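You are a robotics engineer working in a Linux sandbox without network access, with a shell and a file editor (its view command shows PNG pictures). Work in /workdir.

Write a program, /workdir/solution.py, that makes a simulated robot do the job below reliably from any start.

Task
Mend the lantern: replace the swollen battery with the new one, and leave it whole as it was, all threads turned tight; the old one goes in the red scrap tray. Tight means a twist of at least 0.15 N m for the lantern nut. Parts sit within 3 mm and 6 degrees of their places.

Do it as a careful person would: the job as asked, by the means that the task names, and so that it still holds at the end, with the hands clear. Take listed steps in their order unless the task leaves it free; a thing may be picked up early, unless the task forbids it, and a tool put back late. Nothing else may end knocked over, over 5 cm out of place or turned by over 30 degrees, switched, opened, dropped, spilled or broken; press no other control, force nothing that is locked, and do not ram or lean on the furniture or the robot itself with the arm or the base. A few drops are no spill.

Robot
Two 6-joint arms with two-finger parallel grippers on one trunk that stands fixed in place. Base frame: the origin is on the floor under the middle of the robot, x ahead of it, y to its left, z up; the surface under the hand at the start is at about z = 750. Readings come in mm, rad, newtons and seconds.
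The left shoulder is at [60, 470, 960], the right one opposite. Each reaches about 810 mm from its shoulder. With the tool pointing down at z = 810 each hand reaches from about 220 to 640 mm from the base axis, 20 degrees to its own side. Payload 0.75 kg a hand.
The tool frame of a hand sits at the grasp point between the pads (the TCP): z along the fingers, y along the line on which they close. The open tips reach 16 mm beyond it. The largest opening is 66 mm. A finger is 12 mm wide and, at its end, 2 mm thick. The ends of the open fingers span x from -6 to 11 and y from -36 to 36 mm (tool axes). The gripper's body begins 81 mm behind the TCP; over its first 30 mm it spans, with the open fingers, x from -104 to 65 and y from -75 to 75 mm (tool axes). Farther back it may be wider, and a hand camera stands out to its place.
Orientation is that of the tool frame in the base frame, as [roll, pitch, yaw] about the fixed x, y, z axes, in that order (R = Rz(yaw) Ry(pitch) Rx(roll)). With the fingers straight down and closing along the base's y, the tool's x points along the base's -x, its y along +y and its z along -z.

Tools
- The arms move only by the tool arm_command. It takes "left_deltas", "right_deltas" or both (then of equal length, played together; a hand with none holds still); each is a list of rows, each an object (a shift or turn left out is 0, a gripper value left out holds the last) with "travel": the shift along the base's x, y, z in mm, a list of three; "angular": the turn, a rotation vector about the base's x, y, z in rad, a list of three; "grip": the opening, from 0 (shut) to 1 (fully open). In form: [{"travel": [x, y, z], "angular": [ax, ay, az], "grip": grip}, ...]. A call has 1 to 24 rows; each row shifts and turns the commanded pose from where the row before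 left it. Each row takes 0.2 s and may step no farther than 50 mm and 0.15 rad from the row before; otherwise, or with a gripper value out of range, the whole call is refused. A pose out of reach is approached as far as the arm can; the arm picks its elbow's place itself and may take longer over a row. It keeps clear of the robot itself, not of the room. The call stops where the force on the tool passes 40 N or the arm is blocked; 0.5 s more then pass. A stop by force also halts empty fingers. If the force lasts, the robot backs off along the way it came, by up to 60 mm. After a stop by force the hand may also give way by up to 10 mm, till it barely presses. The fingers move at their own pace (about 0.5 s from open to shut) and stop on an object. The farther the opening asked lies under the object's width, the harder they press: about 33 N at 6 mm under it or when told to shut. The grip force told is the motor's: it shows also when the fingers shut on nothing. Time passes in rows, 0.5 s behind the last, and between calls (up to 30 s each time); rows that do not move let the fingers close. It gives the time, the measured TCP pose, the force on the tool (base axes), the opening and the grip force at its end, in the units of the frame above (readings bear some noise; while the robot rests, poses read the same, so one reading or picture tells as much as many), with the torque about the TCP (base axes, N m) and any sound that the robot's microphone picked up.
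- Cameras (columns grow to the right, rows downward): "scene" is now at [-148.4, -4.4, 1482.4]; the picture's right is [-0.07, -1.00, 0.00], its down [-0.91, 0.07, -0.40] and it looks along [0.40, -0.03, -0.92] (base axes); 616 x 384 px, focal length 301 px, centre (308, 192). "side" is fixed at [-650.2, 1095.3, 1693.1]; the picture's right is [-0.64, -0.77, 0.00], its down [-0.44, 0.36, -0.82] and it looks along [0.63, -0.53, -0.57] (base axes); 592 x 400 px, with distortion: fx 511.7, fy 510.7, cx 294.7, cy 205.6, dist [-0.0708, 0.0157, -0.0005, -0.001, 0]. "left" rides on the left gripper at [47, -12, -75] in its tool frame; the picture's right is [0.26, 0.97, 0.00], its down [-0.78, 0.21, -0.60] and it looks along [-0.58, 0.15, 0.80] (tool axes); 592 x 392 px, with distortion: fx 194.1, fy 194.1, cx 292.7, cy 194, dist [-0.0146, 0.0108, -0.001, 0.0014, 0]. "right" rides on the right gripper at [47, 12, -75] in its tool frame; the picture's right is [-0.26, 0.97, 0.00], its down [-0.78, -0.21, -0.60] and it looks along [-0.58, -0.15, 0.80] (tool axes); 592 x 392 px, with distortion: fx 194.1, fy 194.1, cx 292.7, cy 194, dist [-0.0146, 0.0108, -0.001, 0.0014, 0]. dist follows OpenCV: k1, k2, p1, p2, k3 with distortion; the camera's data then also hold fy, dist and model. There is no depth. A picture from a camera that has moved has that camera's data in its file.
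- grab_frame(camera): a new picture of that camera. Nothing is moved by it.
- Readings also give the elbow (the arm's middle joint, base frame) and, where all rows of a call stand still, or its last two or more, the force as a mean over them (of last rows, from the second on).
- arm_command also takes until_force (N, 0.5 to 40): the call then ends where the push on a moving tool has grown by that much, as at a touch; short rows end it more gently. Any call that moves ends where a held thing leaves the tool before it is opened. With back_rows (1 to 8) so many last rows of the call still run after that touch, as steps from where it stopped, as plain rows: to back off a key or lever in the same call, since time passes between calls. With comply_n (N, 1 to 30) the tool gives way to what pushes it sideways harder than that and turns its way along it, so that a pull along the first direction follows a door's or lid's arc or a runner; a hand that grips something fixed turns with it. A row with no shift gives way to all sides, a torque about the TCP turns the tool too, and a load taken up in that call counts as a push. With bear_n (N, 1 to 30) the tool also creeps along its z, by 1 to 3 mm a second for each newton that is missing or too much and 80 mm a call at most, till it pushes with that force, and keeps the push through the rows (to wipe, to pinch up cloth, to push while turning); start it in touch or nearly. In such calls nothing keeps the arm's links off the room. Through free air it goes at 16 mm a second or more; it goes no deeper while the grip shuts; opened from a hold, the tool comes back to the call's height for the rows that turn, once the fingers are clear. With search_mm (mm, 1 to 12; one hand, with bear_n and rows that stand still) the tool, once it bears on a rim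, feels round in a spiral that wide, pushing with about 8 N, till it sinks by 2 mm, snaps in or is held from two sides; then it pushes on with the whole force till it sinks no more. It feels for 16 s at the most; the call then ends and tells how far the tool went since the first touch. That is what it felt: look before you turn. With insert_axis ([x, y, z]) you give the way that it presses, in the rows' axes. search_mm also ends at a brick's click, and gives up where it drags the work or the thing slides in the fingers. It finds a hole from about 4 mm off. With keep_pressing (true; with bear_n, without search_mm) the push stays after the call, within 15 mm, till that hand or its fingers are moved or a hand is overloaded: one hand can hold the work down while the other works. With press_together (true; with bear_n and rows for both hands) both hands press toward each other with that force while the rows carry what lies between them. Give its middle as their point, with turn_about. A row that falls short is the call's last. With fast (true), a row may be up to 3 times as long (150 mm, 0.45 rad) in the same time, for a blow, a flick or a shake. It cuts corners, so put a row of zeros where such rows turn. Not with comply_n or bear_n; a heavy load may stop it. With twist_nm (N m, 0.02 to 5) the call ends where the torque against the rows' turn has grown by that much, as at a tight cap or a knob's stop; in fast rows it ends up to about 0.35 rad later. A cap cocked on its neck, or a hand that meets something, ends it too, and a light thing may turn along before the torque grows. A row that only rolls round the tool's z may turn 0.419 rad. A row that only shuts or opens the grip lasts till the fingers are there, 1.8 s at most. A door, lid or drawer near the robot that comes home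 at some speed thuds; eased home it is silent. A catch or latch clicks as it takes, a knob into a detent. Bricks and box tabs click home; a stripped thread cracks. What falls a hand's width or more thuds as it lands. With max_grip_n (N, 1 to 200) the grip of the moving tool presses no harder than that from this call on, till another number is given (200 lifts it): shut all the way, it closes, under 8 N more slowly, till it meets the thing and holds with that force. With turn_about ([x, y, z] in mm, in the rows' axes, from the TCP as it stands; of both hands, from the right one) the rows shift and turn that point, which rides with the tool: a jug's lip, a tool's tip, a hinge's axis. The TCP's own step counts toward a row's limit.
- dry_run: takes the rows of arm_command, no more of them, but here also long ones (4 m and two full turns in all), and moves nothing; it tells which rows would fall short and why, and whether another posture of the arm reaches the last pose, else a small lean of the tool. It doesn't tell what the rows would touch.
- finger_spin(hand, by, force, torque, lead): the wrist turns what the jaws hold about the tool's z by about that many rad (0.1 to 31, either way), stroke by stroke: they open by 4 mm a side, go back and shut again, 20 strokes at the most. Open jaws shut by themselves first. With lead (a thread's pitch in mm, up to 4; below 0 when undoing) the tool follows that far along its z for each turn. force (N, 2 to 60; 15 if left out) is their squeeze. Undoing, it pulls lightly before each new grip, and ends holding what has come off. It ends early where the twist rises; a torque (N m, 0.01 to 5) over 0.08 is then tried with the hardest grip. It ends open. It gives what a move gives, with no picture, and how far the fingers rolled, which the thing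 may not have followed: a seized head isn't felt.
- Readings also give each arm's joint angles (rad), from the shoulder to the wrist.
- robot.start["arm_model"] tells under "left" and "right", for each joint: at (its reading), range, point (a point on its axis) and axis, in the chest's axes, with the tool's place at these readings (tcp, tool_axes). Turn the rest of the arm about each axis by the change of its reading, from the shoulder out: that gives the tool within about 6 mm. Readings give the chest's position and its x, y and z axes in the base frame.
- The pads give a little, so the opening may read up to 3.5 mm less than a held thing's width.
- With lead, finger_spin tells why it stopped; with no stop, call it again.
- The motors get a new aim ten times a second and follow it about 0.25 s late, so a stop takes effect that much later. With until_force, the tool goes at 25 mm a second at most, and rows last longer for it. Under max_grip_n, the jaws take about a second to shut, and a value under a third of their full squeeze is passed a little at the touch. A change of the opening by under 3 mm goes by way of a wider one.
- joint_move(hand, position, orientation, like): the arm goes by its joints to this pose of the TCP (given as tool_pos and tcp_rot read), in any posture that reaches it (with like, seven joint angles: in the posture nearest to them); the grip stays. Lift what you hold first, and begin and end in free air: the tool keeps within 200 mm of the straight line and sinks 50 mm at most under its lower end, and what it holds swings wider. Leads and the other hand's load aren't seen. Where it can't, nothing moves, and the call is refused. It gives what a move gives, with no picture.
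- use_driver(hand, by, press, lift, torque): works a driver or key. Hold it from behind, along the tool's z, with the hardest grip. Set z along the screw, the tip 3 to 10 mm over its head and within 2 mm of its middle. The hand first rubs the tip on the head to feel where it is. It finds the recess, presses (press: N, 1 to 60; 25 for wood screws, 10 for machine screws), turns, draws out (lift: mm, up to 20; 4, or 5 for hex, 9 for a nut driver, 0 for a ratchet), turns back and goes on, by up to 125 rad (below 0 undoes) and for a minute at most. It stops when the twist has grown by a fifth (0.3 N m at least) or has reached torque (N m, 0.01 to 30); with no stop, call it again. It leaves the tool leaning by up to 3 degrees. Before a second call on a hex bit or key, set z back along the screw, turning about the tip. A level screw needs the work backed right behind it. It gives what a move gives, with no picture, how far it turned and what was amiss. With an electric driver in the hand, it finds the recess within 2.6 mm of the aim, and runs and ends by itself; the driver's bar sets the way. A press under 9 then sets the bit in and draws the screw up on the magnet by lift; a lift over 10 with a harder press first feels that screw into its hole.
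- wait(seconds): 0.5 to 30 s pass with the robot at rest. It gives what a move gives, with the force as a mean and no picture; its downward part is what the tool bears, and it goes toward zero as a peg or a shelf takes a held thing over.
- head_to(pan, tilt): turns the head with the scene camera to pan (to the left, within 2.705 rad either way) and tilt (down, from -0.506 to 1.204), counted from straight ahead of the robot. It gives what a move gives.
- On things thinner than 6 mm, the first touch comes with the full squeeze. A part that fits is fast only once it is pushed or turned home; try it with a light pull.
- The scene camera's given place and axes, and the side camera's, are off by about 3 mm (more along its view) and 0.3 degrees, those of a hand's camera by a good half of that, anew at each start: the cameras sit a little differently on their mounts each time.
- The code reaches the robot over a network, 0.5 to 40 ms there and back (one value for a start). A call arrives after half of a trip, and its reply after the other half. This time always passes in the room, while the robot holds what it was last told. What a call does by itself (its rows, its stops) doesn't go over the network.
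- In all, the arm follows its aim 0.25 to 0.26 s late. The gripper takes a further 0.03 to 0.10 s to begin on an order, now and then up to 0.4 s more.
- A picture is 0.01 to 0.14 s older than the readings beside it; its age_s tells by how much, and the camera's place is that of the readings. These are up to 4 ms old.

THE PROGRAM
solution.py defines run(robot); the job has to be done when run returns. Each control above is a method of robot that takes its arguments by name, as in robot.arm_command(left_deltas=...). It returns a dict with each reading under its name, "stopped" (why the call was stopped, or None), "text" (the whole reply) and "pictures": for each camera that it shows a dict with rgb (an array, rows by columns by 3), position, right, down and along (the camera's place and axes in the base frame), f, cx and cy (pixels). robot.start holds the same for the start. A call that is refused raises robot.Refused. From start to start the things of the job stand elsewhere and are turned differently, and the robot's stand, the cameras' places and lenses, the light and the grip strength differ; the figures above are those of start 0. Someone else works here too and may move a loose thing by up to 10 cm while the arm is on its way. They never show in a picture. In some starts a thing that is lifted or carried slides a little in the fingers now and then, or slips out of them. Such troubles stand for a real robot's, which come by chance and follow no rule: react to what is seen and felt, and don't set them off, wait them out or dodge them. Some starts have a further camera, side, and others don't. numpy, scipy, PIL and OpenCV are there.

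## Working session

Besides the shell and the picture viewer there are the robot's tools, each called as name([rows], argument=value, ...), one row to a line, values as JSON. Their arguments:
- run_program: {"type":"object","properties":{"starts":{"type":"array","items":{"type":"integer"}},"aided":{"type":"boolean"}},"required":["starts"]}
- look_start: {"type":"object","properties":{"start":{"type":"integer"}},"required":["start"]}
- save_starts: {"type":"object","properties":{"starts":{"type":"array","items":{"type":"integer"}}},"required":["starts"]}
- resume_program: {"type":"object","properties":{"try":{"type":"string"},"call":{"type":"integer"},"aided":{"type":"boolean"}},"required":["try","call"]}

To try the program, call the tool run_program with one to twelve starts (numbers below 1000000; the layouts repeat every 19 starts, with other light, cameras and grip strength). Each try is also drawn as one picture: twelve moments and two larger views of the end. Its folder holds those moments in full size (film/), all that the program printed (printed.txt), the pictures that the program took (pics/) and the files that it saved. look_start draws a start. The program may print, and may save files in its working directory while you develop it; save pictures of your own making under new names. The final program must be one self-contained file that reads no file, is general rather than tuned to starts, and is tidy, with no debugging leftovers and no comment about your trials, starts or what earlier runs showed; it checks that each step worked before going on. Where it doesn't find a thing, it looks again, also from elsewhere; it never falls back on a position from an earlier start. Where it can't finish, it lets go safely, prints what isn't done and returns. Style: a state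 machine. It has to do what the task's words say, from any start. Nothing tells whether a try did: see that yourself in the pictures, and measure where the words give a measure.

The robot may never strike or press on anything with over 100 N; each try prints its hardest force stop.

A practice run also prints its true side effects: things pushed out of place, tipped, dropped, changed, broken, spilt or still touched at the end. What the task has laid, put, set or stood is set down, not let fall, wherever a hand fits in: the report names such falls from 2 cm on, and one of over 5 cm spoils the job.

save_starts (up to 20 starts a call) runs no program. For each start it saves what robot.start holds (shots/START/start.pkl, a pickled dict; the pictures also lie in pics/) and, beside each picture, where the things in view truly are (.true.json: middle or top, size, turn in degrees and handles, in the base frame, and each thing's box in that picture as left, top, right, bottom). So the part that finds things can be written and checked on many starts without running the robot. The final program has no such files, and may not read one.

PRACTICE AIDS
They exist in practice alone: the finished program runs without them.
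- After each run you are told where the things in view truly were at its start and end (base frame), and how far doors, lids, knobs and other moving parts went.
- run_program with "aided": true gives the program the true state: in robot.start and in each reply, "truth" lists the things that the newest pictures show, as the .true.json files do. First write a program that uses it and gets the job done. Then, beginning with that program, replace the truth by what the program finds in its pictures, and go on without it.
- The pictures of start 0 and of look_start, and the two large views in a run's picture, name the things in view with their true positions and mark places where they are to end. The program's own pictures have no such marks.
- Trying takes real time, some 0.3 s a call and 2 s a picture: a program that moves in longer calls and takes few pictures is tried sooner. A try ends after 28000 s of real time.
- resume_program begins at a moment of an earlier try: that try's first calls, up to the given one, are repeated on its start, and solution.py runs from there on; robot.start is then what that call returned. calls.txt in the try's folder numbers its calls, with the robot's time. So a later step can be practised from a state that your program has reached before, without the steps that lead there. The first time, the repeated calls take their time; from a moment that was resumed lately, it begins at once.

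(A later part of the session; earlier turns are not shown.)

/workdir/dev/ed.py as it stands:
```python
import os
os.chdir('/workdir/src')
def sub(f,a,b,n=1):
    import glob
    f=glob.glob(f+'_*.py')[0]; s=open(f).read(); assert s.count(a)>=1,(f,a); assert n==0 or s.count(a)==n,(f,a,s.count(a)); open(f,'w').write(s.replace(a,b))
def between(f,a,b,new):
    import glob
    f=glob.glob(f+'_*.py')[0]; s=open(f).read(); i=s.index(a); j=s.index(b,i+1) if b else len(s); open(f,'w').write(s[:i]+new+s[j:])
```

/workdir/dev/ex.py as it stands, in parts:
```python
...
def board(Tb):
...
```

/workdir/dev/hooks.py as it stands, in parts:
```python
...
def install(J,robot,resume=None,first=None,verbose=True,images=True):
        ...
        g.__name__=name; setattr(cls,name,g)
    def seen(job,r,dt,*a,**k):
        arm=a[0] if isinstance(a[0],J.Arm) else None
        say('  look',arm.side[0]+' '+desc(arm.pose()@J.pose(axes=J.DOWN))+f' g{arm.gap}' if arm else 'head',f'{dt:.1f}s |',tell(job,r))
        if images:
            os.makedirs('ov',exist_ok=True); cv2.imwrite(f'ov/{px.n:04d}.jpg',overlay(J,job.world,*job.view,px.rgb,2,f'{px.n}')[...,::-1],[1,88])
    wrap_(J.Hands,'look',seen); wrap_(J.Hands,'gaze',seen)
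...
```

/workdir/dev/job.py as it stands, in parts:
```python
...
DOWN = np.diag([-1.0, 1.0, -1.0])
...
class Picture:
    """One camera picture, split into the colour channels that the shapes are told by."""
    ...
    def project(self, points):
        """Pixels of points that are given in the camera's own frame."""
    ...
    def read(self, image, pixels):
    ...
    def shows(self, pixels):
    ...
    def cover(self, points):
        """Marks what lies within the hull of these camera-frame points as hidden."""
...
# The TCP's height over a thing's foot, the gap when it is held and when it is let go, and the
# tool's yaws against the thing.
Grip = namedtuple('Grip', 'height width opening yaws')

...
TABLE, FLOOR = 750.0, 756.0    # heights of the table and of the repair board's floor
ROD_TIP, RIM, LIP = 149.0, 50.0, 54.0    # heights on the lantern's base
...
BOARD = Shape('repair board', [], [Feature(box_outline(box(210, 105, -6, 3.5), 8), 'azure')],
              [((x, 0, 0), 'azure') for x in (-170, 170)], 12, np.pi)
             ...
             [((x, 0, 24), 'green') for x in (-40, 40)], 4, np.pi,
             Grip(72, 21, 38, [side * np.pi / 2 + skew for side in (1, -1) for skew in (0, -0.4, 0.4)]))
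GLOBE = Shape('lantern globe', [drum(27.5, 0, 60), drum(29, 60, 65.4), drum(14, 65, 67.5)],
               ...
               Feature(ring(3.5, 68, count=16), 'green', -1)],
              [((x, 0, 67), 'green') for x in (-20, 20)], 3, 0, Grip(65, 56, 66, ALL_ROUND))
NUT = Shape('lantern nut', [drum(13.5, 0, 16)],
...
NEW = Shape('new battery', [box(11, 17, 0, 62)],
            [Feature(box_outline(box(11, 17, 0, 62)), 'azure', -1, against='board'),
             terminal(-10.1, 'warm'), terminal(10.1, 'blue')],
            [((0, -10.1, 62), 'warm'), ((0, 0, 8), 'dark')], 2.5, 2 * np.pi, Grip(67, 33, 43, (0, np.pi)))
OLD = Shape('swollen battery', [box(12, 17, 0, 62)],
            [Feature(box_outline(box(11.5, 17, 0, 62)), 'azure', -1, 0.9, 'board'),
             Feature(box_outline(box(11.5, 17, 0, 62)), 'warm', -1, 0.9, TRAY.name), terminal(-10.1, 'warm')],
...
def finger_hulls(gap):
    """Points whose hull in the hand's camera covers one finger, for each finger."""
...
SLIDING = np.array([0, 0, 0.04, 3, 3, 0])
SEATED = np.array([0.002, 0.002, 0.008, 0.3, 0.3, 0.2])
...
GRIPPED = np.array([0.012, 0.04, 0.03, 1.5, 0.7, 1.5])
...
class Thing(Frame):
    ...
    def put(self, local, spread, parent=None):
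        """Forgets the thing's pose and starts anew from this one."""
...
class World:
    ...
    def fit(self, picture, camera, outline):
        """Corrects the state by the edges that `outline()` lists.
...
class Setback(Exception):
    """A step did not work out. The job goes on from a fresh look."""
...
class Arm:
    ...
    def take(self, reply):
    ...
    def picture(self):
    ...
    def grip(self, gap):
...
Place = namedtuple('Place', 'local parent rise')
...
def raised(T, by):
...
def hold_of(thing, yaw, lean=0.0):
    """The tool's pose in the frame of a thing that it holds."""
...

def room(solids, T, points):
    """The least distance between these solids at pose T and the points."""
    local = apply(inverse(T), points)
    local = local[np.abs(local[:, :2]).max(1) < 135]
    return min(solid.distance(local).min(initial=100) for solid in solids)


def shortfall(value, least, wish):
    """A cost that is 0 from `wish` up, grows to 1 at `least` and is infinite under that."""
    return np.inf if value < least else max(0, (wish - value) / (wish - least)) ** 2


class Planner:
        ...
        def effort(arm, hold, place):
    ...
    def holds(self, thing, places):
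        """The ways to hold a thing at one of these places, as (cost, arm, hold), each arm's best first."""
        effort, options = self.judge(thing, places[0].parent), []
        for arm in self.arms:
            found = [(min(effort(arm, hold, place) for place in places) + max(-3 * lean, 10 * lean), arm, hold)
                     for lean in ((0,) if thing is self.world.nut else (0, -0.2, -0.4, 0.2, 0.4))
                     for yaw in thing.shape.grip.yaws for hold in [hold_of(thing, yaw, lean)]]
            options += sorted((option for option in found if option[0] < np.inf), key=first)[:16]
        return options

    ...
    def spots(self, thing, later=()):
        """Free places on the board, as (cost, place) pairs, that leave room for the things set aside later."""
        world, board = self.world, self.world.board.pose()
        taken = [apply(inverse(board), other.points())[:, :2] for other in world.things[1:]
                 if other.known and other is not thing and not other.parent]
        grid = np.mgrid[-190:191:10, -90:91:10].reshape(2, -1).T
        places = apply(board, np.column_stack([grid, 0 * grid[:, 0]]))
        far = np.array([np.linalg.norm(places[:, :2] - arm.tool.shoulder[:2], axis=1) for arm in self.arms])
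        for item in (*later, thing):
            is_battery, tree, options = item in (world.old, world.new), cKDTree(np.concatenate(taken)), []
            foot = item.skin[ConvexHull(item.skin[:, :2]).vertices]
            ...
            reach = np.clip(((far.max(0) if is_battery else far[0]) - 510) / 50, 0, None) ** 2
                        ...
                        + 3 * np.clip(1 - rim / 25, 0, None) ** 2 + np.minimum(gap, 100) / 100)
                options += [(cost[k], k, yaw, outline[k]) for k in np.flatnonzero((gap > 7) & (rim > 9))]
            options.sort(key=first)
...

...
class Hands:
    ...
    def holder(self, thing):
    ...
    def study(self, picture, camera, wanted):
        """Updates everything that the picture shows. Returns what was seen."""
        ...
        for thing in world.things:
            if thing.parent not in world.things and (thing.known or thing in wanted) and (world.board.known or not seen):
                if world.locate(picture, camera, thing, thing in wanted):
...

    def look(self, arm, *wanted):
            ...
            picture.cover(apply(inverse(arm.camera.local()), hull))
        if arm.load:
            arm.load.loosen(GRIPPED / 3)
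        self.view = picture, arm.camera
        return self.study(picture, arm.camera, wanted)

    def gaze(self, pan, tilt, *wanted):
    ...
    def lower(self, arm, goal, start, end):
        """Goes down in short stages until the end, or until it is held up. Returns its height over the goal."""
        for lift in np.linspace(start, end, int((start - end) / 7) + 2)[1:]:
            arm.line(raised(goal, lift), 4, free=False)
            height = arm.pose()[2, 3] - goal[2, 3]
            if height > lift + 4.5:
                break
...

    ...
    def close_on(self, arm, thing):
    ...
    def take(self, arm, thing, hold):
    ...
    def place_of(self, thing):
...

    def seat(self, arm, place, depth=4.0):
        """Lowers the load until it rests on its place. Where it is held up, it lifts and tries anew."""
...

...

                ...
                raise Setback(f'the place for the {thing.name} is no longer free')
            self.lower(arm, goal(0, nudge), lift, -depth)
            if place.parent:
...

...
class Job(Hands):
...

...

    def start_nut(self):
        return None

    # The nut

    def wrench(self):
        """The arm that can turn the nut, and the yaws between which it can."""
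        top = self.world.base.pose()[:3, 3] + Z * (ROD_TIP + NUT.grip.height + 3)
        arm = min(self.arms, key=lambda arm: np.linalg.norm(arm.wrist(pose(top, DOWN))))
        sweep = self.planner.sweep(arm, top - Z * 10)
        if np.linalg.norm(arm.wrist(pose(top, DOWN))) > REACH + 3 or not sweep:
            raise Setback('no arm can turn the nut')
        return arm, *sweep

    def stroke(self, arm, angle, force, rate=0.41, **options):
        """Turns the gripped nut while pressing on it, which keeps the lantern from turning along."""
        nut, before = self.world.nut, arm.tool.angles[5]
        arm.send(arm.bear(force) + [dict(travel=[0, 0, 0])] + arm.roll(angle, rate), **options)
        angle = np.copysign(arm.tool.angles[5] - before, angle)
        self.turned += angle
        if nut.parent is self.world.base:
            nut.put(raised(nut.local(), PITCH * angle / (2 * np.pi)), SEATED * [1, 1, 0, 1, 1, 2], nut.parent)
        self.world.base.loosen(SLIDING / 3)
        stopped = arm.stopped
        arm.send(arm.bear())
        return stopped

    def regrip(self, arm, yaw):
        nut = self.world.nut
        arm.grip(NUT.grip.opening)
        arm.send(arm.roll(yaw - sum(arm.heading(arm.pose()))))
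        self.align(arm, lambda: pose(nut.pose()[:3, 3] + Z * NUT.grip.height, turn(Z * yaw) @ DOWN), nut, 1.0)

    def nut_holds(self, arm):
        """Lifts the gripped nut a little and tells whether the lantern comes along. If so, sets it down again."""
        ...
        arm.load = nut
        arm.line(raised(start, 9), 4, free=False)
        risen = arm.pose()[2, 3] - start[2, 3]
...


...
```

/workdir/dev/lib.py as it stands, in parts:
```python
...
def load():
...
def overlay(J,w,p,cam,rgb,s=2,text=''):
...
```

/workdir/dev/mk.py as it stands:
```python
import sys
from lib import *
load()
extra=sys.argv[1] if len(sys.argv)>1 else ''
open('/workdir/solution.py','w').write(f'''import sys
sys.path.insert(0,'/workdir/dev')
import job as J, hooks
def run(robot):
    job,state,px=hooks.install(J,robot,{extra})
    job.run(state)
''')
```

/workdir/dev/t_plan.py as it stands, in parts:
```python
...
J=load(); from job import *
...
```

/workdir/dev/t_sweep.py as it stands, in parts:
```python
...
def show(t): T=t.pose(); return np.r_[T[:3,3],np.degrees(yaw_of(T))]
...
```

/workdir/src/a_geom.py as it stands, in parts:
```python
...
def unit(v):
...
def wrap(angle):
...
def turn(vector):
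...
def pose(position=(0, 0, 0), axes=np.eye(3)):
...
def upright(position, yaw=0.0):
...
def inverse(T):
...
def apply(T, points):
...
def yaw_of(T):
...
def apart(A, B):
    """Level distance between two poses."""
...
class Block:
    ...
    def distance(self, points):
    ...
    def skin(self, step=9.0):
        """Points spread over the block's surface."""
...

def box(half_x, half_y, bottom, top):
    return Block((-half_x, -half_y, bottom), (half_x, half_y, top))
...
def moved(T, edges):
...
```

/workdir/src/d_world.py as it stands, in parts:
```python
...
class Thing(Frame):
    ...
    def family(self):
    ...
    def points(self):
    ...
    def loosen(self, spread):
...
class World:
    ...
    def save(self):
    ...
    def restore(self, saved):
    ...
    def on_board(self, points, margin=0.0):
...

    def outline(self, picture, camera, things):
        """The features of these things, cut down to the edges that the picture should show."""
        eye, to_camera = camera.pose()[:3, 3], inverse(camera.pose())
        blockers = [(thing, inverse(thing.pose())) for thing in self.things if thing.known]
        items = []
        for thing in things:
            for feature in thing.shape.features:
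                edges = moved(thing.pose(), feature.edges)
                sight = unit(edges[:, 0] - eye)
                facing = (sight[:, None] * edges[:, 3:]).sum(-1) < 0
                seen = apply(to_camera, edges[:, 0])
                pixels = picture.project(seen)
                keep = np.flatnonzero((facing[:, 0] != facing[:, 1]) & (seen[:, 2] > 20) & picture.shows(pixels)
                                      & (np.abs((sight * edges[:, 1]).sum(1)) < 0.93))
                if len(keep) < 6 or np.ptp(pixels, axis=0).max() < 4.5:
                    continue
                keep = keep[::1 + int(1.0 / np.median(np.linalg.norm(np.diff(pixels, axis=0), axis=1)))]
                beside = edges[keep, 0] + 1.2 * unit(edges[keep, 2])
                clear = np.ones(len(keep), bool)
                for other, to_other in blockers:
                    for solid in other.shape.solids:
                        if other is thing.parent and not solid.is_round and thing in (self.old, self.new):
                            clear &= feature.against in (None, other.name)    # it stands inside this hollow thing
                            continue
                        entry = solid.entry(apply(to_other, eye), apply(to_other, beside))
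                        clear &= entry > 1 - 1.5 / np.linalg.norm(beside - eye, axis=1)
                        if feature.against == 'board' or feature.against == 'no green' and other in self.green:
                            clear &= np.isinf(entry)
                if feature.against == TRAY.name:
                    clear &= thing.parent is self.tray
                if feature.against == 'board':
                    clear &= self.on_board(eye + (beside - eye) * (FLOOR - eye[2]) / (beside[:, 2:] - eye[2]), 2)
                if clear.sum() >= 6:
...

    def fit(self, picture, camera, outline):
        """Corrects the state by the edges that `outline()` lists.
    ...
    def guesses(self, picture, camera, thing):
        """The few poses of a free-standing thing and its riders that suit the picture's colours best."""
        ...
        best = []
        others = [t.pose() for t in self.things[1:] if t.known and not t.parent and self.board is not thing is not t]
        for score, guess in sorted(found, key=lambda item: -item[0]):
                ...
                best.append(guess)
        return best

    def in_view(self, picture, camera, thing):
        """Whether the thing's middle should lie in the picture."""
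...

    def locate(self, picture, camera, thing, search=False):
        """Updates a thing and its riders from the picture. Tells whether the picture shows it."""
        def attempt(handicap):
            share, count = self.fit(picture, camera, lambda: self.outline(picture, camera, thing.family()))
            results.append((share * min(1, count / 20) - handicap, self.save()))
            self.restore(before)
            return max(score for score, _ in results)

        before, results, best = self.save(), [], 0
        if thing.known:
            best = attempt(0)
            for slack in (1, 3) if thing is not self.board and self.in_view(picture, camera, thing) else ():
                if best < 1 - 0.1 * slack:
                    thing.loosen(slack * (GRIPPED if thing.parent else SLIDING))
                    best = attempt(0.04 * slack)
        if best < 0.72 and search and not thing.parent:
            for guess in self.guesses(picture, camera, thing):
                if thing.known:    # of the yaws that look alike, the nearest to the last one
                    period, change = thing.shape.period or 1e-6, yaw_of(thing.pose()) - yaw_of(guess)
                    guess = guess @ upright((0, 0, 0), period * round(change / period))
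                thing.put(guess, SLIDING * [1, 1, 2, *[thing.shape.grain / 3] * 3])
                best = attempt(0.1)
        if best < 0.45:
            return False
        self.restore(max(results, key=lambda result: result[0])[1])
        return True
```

View /workdir/v/a.png

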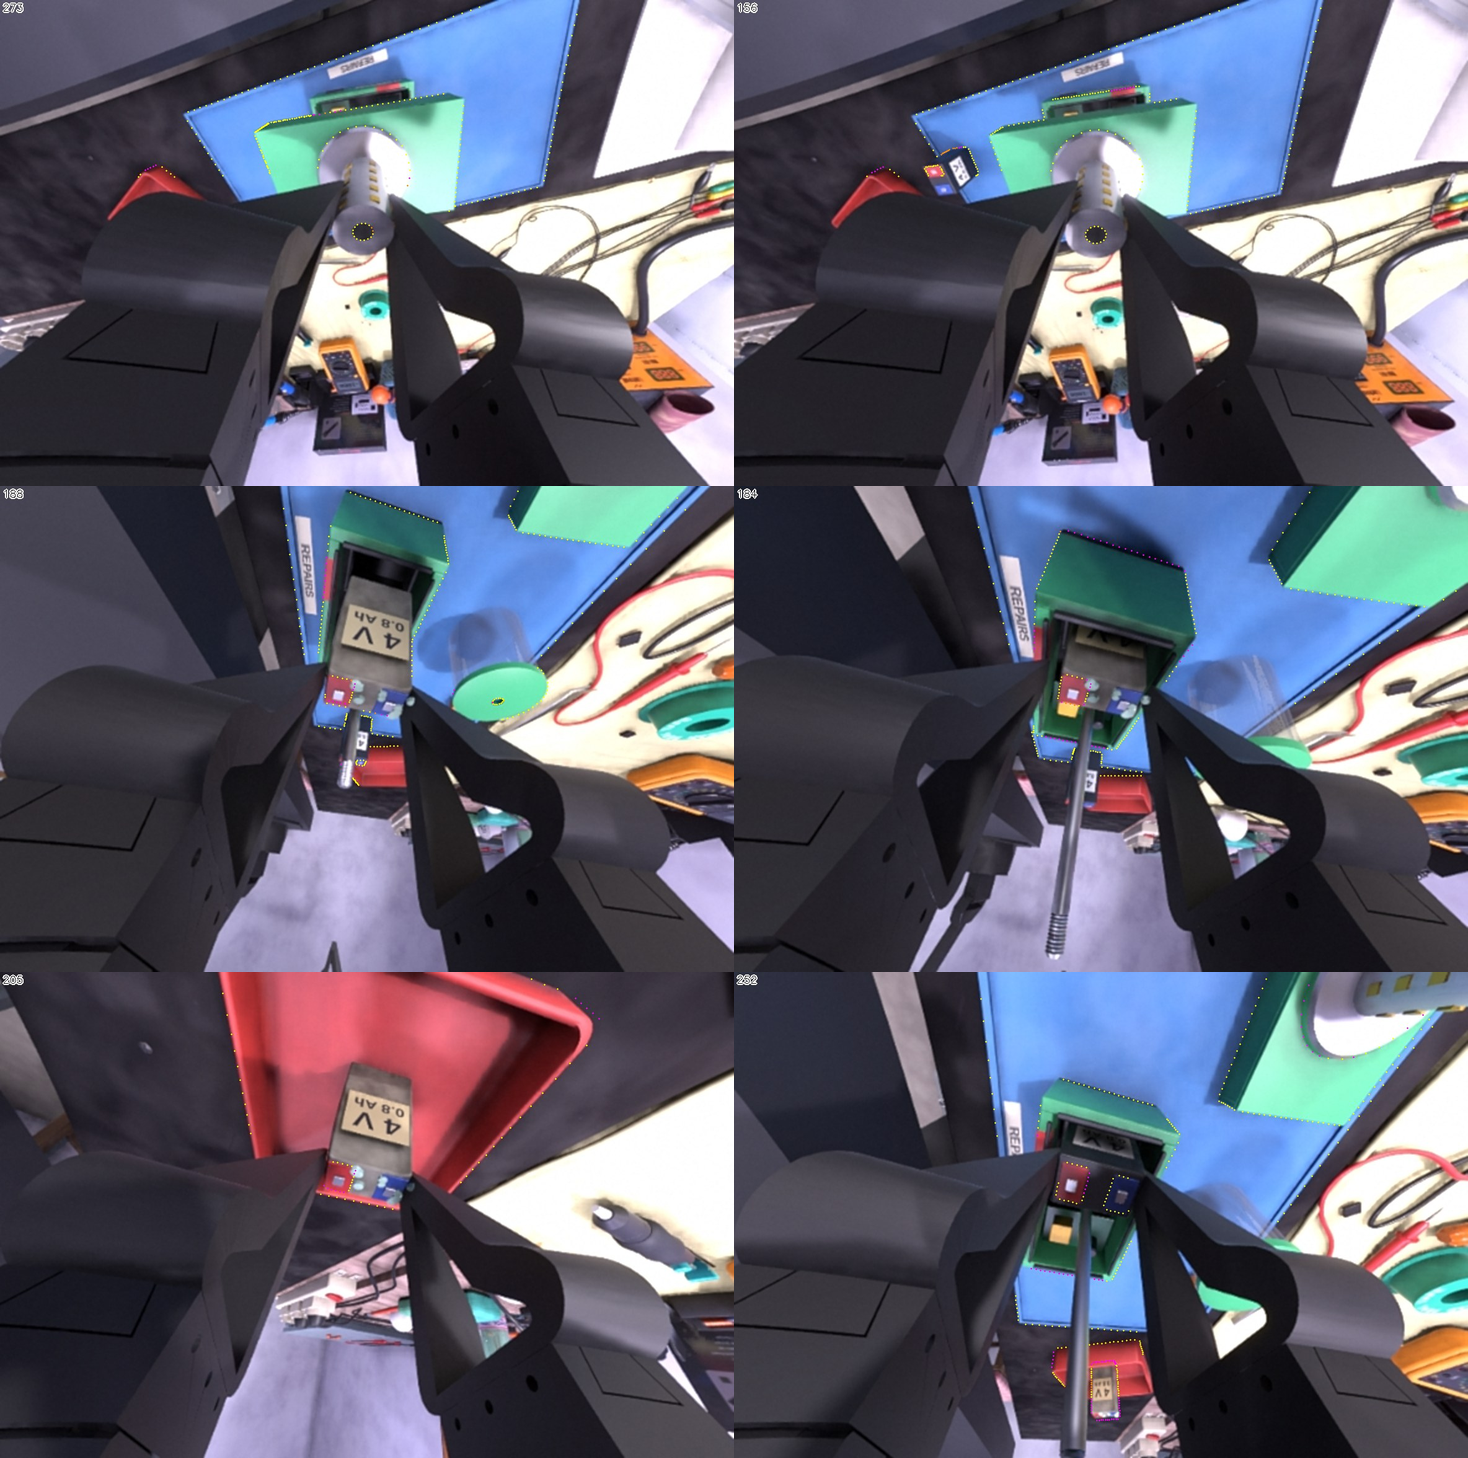

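```bash
cd /workdir/dev; python - <<'E'
from ed import *
between('d',"    def outline(","    def fit(",'''    def outline(self, picture, camera, things):
        """The features of these things, cut down to the edges that the picture should show."""
        eye, to_camera = camera.pose()[:3, 3], inverse(camera.pose())
        blockers = [(thing, inverse(thing.pose())) for thing in self.things[1:] if thing.known]
        items = []
        for thing, feature in [(thing, feature) for thing in things for feature in thing.shape.features]:
            edges = moved(thing.pose(), feature.edges)
            sight, seen = unit(edges[:, 0] - eye), apply(to_camera, edges[:, 0])
            facing, pixels = (sight[:, None] * edges[:, 3:]).sum(-1) < 0, picture.project(seen)
            keep = np.flatnonzero((facing[:, 0] != facing[:, 1]) & (seen[:, 2] > 20) & picture.shows(pixels)
                                  & (np.abs((sight * edges[:, 1]).sum(1)) < 0.93)
                                  & ((sight[:, None] * edges[:, 3:]).sum(-1).min(1) < -0.12))
            if len(keep) < 6 or np.ptp(pixels, axis=0).max() < 4.5:
                continue
            keep = keep[::1 + int(1 / (np.median(np.linalg.norm(np.diff(pixels, axis=0), axis=1)) + 0.1))]
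            beside = edges[keep, 0] + 1.2 * unit(edges[keep, 2])
            clear = np.ones(len(keep), bool)
            if feature.against == BOARD.name:
                clear = self.on_board(eye + (beside - eye) * (FLOOR - eye[2]) / (beside[:, 2:] - eye[2]), 2)
            for other, to_other in blockers:
                entry = np.min([solid.entry(*apply(to_other, [eye]), apply(to_other, beside))
                                for solid in other.shape.solids], axis=0)
                clear &= entry > 1 - 1.5 / np.linalg.norm(beside - eye, axis=1)
                if feature.against == BOARD.name or feature.against == 'no green' and other in self.green:
                    clear &= np.isinf(entry)
                elif feature.against == other.name:
                    clear &= np.isfinite(entry)
            if clear.sum() >= 6:
                items.append((thing, feature._replace(edges=feature.edges[keep[clear]])))
        return items

''')
sub('d',"""                                  & (np.abs((sight * edges[:, 1]).sum(1)) < 0.93)
                                  & ((sight[:, None] * edges[:, 3:]).sum(-1).min(1) < -0.12))""","""                                  & (np.abs((sight * edges[:, 1]).sum(1)) < 0.93))""")
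sub('c',"against='board'","against=BOARD.name")
sub('c',"0.9, 'board')","0.9, BOARD.name)")
between('d',"        others = [t.pose()","        return best","""        others = [t for t in self.things[1:] if t.known and not t.parent and not t.doubtful and t is not thing]
        for score, guess in sorted(found, key=lambda item: -item[0])[:60]:
            if (len(best) < 4 and score > 0.15
                    and all(apart(guess, T) > 10 or abs(wrap(yaw_of(guess) - yaw_of(T))) > 0.6 for T in best)
                    and all(room(t.shape.solids, t.pose(), apply(guess, thing.skin)) > -6 for t in others)):
                best.append(guess)
""")
between('f',"def room(","def shortfall(","")
sub('a',"def box(half_x",'''def room(solids, T, points):
    """The least distance between these solids at pose T and the points."""
    local = apply(inverse(T), points)
    local = local[np.abs(local[:, :2]).max(1) < 135]
    return min(solid.distance(local).min(initial=100) for solid in solids)


def box(half_x''')
between('d',"    def locate(",None,'''    def locate(self, picture, camera, thing, search=False):
        """Updates a thing and its riders from the picture. Tells whether the picture shows it."""
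        def attempt(handicap, enough):
            share, count = self.fit(picture, camera, lambda: self.outline(picture, camera, thing.family()))
            results.append((share * min(1, count / enough) - handicap * max(1, 60 / (count + 1)), self.save()))
            self.restore(before)
            return max(score for score, _ in results)

        before, results, best = self.save(), [], 0
        if thing.known:
            best = attempt(0, 20)
            for slack in (1, 3) if thing is not self.board and self.in_view(picture, camera, thing) else ():
                if best < 1 - 0.1 * slack:
                    thing.loosen(slack * (GRIPPED if thing.parent else SLIDING))
                    best = attempt(0.04 * slack, 20)
        if best < 0.72 and search and not thing.parent:
            for guess in self.guesses(picture, camera, thing):
                if thing.known:    # of the yaws that look alike, the nearest to the last one
                    period, change = thing.shape.period or 1e-6, yaw_of(thing.pose()) - yaw_of(guess)
                    guess = guess @ upright((0, 0, 0), period * round(change / period))
                thing.put(guess, SLIDING * [1, 1, 2, *[thing.shape.grain / 3] * 3])
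                best = attempt(0.08, 35)
        if best < 0.45:
            return False
        self.restore(max(results, key=lambda result: result[0])[1])
        return True
''')
sub('g',"""        if arm.load:
            arm.load.loosen(GRIPPED / 3)
        self.view = picture, arm.camera
        return self.study(picture, arm.camera, wanted)
""","""        held = []
        if arm.load:
            arm.load.loosen(GRIPPED / 3)
            held = [arm.load] * world.locate(picture, arm.camera, arm.load)
            for solid in arm.load.shape.solids:
                picture.cover(apply(inverse(arm.camera.pose()) @ arm.load.pose(), solid.skin()))
        self.view = picture, arm.camera
        return held + self.study(picture, arm.camera, wanted)
""")
sub('g',"if thing.parent not in world.things and (thing.known or thing in wanted) and (world.board.known or not seen):","if not thing.parent and (thing.known or thing in wanted) and (world.board.known or thing is world.board):")
sub('g',"""        for lift in np.linspace(start, end, int((start - end) / 7) + 2)[1:]:""","""        for lift in np.linspace(start, end, int((start - end) / 6) + 2)[1:]:""")
sub('g',"height > lift + 4.5","height > lift + 4")
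sub('g',"def seat(self, arm, place, depth=4.0):","def seat(self, arm, place):")
sub('g',"lift, -depth)","lift, -10)")
sub('c',"""# tool's yaws against the thing.
Grip = namedtuple('Grip', 'height width opening yaws')""","""# tool's yaws against the thing and the lean that gives its camera the best view.
Grip = namedtuple('Grip', 'height width opening yaws lean', defaults=(0.0,))""")
sub('c',"for skew in (0, -0.4, 0.4)]))","for skew in (0, -0.3, 0.3)], -0.4))")
sub('c',"Grip(67, 33, 43, (0, np.pi))","Grip(67, 33, 43, (0, np.pi), -0.2)")
sub('c',"Grip(72, 21, 38","Grip(72, 20, 38")
sub('c',"Grip(65, 56, 66","Grip(65, 55.5, 66")
between('f',"        for arm in self.arms:\n            found","            options +=","""        grip = thing.shape.grip
        for arm in self.arms:
            found = [(min(effort(arm, hold, place) for place in places) + max(3 * (grip.lean - lean), 10 * (lean - grip.lean)),
                      arm, hold)
                     for lean in ((0,) if thing is self.world.nut else (0, -0.2, -0.4, 0.2, 0.4))
                     for yaw in grip.yaws for hold in [hold_of(thing, yaw, lean)]]
""")
sub('f',"                options += [(cost[k], k,","                cost += 4 * np.clip(1 - np.linalg.norm(places[:, :2] - world.base.pose()[:2, 3], axis=1) / 150, 0, None)\n                options += [(cost[k], k,")
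sub('h',"raised(start, 9), 4","raised(start, 14), 4")
between('h',"    def start_nut(","    # The nut",'''    def start_nut(self):
        nut, base = self.world.nut, self.world.base
        arm, low, high = self.wrench()
        if not self.holder(nut):
            holds = [hold for _, by, hold in self.planner.holds(nut, [self.place_of(nut)]) if by is arm]
            self.take(arm, nut, holds[0])
        for _ in range(4):
            yaw = high + yaw_of(nut.local() @ DOWN) * -1
            yaw = yaw_of(pose(axes=turn(Z * high) @ DOWN) @ nut.local()) - yaw_of(base.pose())
            place = Place(upright(Z * (ROD_TIP - 0.7), yaw), base, 8)
            self.seat(arm, place)
            arm.load, self.turned = None, 0.0
            nut.put(place.local, SEATED * 2, base)
            self.stroke(arm, low - high, 4)
            if self.nut_holds(arm):
                self.regrip(arm, high)
                return self.screw_nut
        raise Setback('the nut does not catch the thread')

    def screw_nut(self):
        nut = self.world.nut
        arm, low, high = self.wrench()
        while self.turned > -4.6 * 2 * np.pi:
            self.close_on(arm, nut)
            self.stroke(arm, low - high, 6)
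            self.regrip(arm, high)
        return self.tighten_nut

    def tighten_nut(self):
        return None

''')
sub('h',"            yaw = high + yaw_of(nut.local() @ DOWN) * -1\n","")
E
python - <<'E'
s=open('hooks.py').read()
s=s.replace("        if images:\n","""        with open('views.pkl','ab') as o: pickle.dump(dict(n=px.n,cam=job.view[1].pose(),pic={k:v for k,v in px.pic.items() if k!='rgb'},jpg=cv2.imencode('.png',np.asarray(px.rgb))[1],things={t.name:t.pose() for t in job.world.things if t.known},truth=px.truth,tool=arm and arm.pose(),gap=arm and arm.gap),o)
        if images:
""")
s=s.replace("overlay(J,job.world,*job.view,px.rgb","overlay(J,job.world,uncovered(job,arm),job.view[1],px.rgb")
s=s.replace("    def seen(job","""    def uncovered(job,arm):
        p=J.Picture(px.pic)
        for h in J.finger_hulls(arm.gap) if arm else (): p.cover(J.apply(J.inverse(arm.camera.local()),h))
        return p
    def seen(job""")
open('hooks.py','w').write(s)
E
cat > lg.sh <<'E'
#!/bin/bash
# lg.sh run from to [pattern to drop]
awk -F'[# ]' -v a=$2 -v b=$3 '($2>=a && $2<=b) || (/STOP/ && $5>=a && $5<=b)' /workdir/runs/$1/log.txt | grep -Ev "${4:-  line}" | sed -E 's/tray(\[[^]]*\]-?[0-9]+|\?) //; s/  +/ /g; s/\[ /[/g; s/\. /  /g; s/  +/ /g; s/ [0-9.]+s \|/|/' | cut -c1-${W:-190}
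E
chmod +x lg.sh; python mk.py; OMP_NUM_THREADS=1 python t_plan.py 8 6 9 12 14 16
```

```text
8 sweep 3.6 nut:l-0.0[407.  60.] glo:l-0.0[270. 225.] dec:l0.4[335. 107.] FAIL no arm can bring the swollen battery to a free spot 2s
6 sweep 5.3 nut:l-0.0[306. 173.] glo:l-0.0[366. 183.] dec:l0.4[446. 182.] swo:l0.2[314. -77.] swo:r0.2> new:l0.2> dec:l0.4> glo:l-0.0> 3s
9 sweep 5.3 nut:l-0.0[507. 100.] glo:r0.4[407. -59.] dec:l0.4[457. 130.] swo:l0.2[347.  -9.] swo:r0.4> new:r0.4[347.  -9.] new:l0.2> dec:l0.4> glo:r0.4> 10s
12 sweep 5.3 nut:l-0.0[444. 273.] glo:l0.2[421. 204.] dec:l0.4[415.  44.] swo:l0.2[403. -26.] swo:r0.2> new:l-0.0> dec:l0.4> glo:l0.2> 3s
14 sweep 5.3 nut:l-0.0[501. 202.] glo:l0.2[528. 141.] dec:l0.4[420. 186.] swo:l0.2[381. -33.] swo:r0.2> new:r0.2[381. -33.] new:l0.2> dec:l0.4> glo:l0.2> 8s
16 sweep 5.3 nut:l-0.0[317. -56.] glo:l-0.0[387.  -6.] dec:l0.4[267. -76.] swo:l-0.0[257.   4.] swo:r0.2> new:r0.2[257.   4.] new:l-0.0> dec:l0.4> glo:l-0.0> 12s
```

run_program(starts=[0,15,14], aided=true)

```text
start 0: the program ran to its end; ended at 530 s after 424 calls; force stops 0; side effects: none; picture: runs/009_start0/film.png
truly, at the start (base frame, mm): lantern base middle [274.0, 182.0, 830.0], turned -94.0 degrees; new battery middle [277.0, 13.0, 788.0], turned -97.0 degrees; lantern deck middle [275.0, 182.0, 845.0], turned -94.0 degrees; lantern globe middle [275.0, 182.0, 864.0], turned -94.0 degrees; lantern nut middle [275.0, 182.0, 906.0], turned -94.0 degrees; red scrap tray inside top [335.0, -127.0, 754.0], turned -68.0 degrees; red scrap tray middle [335.0, -127.0, 765.0], turned -68.0 degrees; blue repair board middle [319.0, 194.0, 754.0], turned -90.0 degrees; lantern leaflet middle [327.0, 680.0, 883.0], turned -88.0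 degrees; tweezers middle [479.0, 72.0, 755.0], turned 76.0 degrees; tweezer leaf middle [481.0, 59.0, 754.0], turned to -0.0 degrees (shut 0.0, open 4.0); driver chip middle [483.0, 180.0, 751.0], turned -50.0 degrees; red probe lead middle [505.0, 162.0, 753.0]; black tester clip middle [546.0, 360.0, 755.0], turned -56.0 degrees; green hook clip lead middle [571.0, 500.0, 752.0]; yellow hook clip lead middle [575.0, 503.0, 752.0]
truly, at the end (base frame, mm): lantern base middle [258.0, 186.0, 830.0], turned -104.0 degrees; new battery middle [265.0, 210.0, 793.0], turned -104.0 degrees; lantern deck middle [258.0, 186.0, 845.0], turned -104.0 degrees; lantern globe middle [258.0, 187.0, 864.0], turned -83.0 degrees; lantern nut middle [259.0, 186.0, 907.0], turned 123.0 degrees; swollen battery middle [326.0, -112.0, 786.0], turned -68.0 degrees; red scrap tray inside top [335.0, -127.0, 754.0], turned -68.0 degrees; blue repair board middle [319.0, 193.0, 754.0], turned -90.0 degrees; driver chip middle [483.0, 180.0, 751.0], turned -50.0 degrees; red probe lead middle [505.0, 162.0, 753.0]; tweezers middle [479.0, 72.0, 755.0], turned 76.0 degrees; tweezer leaf middle [481.0, 59.0, 754.0], turned to -0.0 degrees (shut 0.0, open 4.0); red test probe middle [544.0, 146.0, 755.0], turned 97.0 degrees; black probe lead middle [546.0, 269.0, 754.0]; red tester clip middle [534.0, 302.0, 755.0], turned -98.0 degrees; red probe plug middle [545.0, 274.0, 754.0], turned -98.0 degrees
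truly, parts that move: tweezer leaf turns from 0 (shut) to 4 (open) degrees: -0 at the start, -0 to -0 on the way, -0 at the end; iron strip switch turns from -12 (shut) to 12 (open) degrees: -12 at the start, -12 to -12 on the way, -12 at the end; pump release button slides from 0 (shut) to 3 (open) mm: -0 at the start, -0 to -0 on the way, -0 at the end
The lantern is mended.

start 15: the program ran to its end; ended at 303 s after 233 calls; force stops 0; side effects: none; picture: runs/009_start15/film.png
truly, at the start (base frame, mm): lantern base middle [357.0, 118.0, 830.0], turned -75.0 degrees; new battery middle [333.0, -15.0, 788.0], turned -118.0 degrees; lantern deck middle [358.0, 118.0, 845.0], turned -75.0 degrees; lantern globe middle [358.0, 118.0, 864.0], turned -75.0 degrees; lantern nut middle [358.0, 118.0, 906.0], turned -75.0 degrees; red scrap tray inside top [447.0, -163.0, 754.0], turned -85.0 degrees; red scrap tray middle [447.0, -163.0, 765.0], turned -85.0 degrees; tweezers middle [529.0, 22.0, 755.0], turned 76.0 degrees; blue repair board middle [366.0, 152.0, 754.0], turned -90.0 degrees; empty bulb housing middle [600.0, -222.0, 769.0], turned 71.0 degrees; desoldering pump middle [656.0, -125.0, 763.0], turned -173.0 degrees; red probe lead middle [555.0, 112.0, 753.0]; red test probe middle [594.0, 96.0, 755.0], turned 97.0 degrees; bridge rectifier middle [662.0, 10.0, 752.0], turned -98.0 degrees
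truly, at the end (base frame, mm): lantern base middle [354.0, 126.0, 830.0], turned -74.0 degrees; new battery middle [333.0, -15.0, 788.0], turned -118.0 degrees; lantern deck middle [316.0, 270.0, 795.0], turned -90.0 degrees; lantern globe middle [426.0, 203.0, 790.0], turned 1.0 degrees; lantern nut middle [396.0, 270.0, 764.0], turned 74.0 degrees; swollen battery middle [295.0, 32.0, 788.0], turned -47.0 degrees; red scrap tray inside top [447.0, -163.0, 754.0], turned -85.0 degrees; blue repair board middle [366.0, 152.0, 754.0], turned -90.0 degrees; tweezers middle [529.0, 22.0, 755.0], turned 76.0 degrees; red scrap tray middle [447.0, -163.0, 765.0], turned -85.0 degrees; driver chip middle [533.0, 130.0, 751.0], turned -50.0 degrees; red probe lead middle [555.0, 112.0, 753.0]; lantern leaflet middle [363.0, 643.0, 883.0], turned -93.0 degrees; red test probe middle [594.0, 96.0, 755.0], turned 97.0 degrees; black probe lead middle [596.0, 219.0, 754.0]; amber screwdriver middle [664.0, 143.0, 757.0], turned -151.0 degrees
truly, parts that move: iron strip switch turns from -12 (shut) to 12 (open) degrees: -12 at the start, -12 to -12 on the way, -12 at the end; tweezer leaf turns from 0 (shut) to 4 (open) degrees: -0 at the start, -0 to -0 on the way, -0 at the end
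scrap_old_battery: the goal has moved
scrap_old_battery: no arm can bring the swollen battery to a free spot
scrap_old_battery: no arm can bring the swollen battery to a free spot
scrap_old_battery: no arm can bring the swollen battery to a free spot
scrap_old_battery: no arm can bring the swollen battery to a free spot
scrap_old_battery: no arm can bring the swollen battery to a free spot
scrap_old_battery: no arm can bring the swollen battery to a free spot
Not done: scrap_old_battery and what follows it.

start 14: the program ran to its end; ended at 337 s after 280 calls; force stops 0; side effects: none; picture: runs/009_start14/film.png
truly, at the start (base frame, mm): lantern base middle [457.0, 59.0, 830.0], turned -99.0 degrees; new battery middle [462.0, -61.0, 788.0], turned 97.0 degrees; lantern deck middle [458.0, 59.0, 845.0], turned -99.0 degrees; lantern globe middle [458.0, 59.0, 864.0], turned -99.0 degrees; lantern nut middle [458.0, 59.0, 906.0], turned -99.0 degrees; red scrap tray inside top [448.0, -250.0, 754.0], turned -106.0 degrees; red scrap tray middle [448.0, -250.0, 765.0], turned -106.0 degrees; blue repair board middle [463.0, 55.0, 754.0], turned -93.0 degrees; tweezers middle [629.0, -78.0, 755.0], turned 76.0 degrees; tweezer leaf middle [631.0, -91.0, 754.0], turned to -0.0 degrees (shut 0.0, open 4.0); lantern leaflet middle [456.0, 505.0, 883.0], turned -93.0 degrees
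truly, at the end (base frame, mm): lantern base middle [454.0, 66.0, 830.0], turned -105.0 degrees; new battery middle [463.0, -61.0, 788.0], turned 97.0 degrees; lantern deck middle [478.0, 183.0, 795.0], turned -93.0 degrees; lantern globe middle [409.0, 168.0, 790.0], turned -79.0 degrees; lantern nut middle [539.0, 140.0, 764.0], turned 78.0 degrees; swollen battery middle [379.0, -24.0, 788.0], turned -4.0 degrees; red scrap tray inside top [448.0, -250.0, 754.0], turned -106.0 degrees; blue repair board middle [463.0, 55.0, 754.0], turned -93.0 degrees; red scrap tray middle [448.0, -250.0, 765.0], turned -106.0 degrees; tweezers middle [629.0, -78.0, 755.0], turned 76.0 degrees; driver chip middle [633.0, 30.0, 751.0], turned -50.0 degrees; tweezer leaf middle [631.0, -91.0, 754.0], turned to -0.0 degrees (shut 0.0, open 4.0); red probe lead middle [655.0, 12.0, 753.0]; red test probe middle [694.0, -4.0, 755.0], turned 97.0 degrees; black probe lead middle [696.0, 119.0, 754.0]; red probe plug middle [695.0, 124.0, 754.0], turned -98.0 degrees
truly, parts that move: tweezer leaf turns from 0 (shut) to 4 (open) degrees: -0 at the start, -0 to -0 on the way, -0 at the end
scrap_old_battery: no arm can bring the swollen battery to a free spot
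scrap_old_battery: no arm can bring the swollen battery to a free spot
scrap_old_battery: no arm can bring the swollen battery to a free spot
scrap_old_battery: no arm can bring the swollen battery to a free spot
scrap_old_battery: no arm can bring the swollen battery to a free spot
scrap_old_battery: no arm can bring the swollen battery to a free spot
scrap_old_battery: no arm can bring the swollen battery to a free spot
Not done: scrap_old_battery and what follows it.
```

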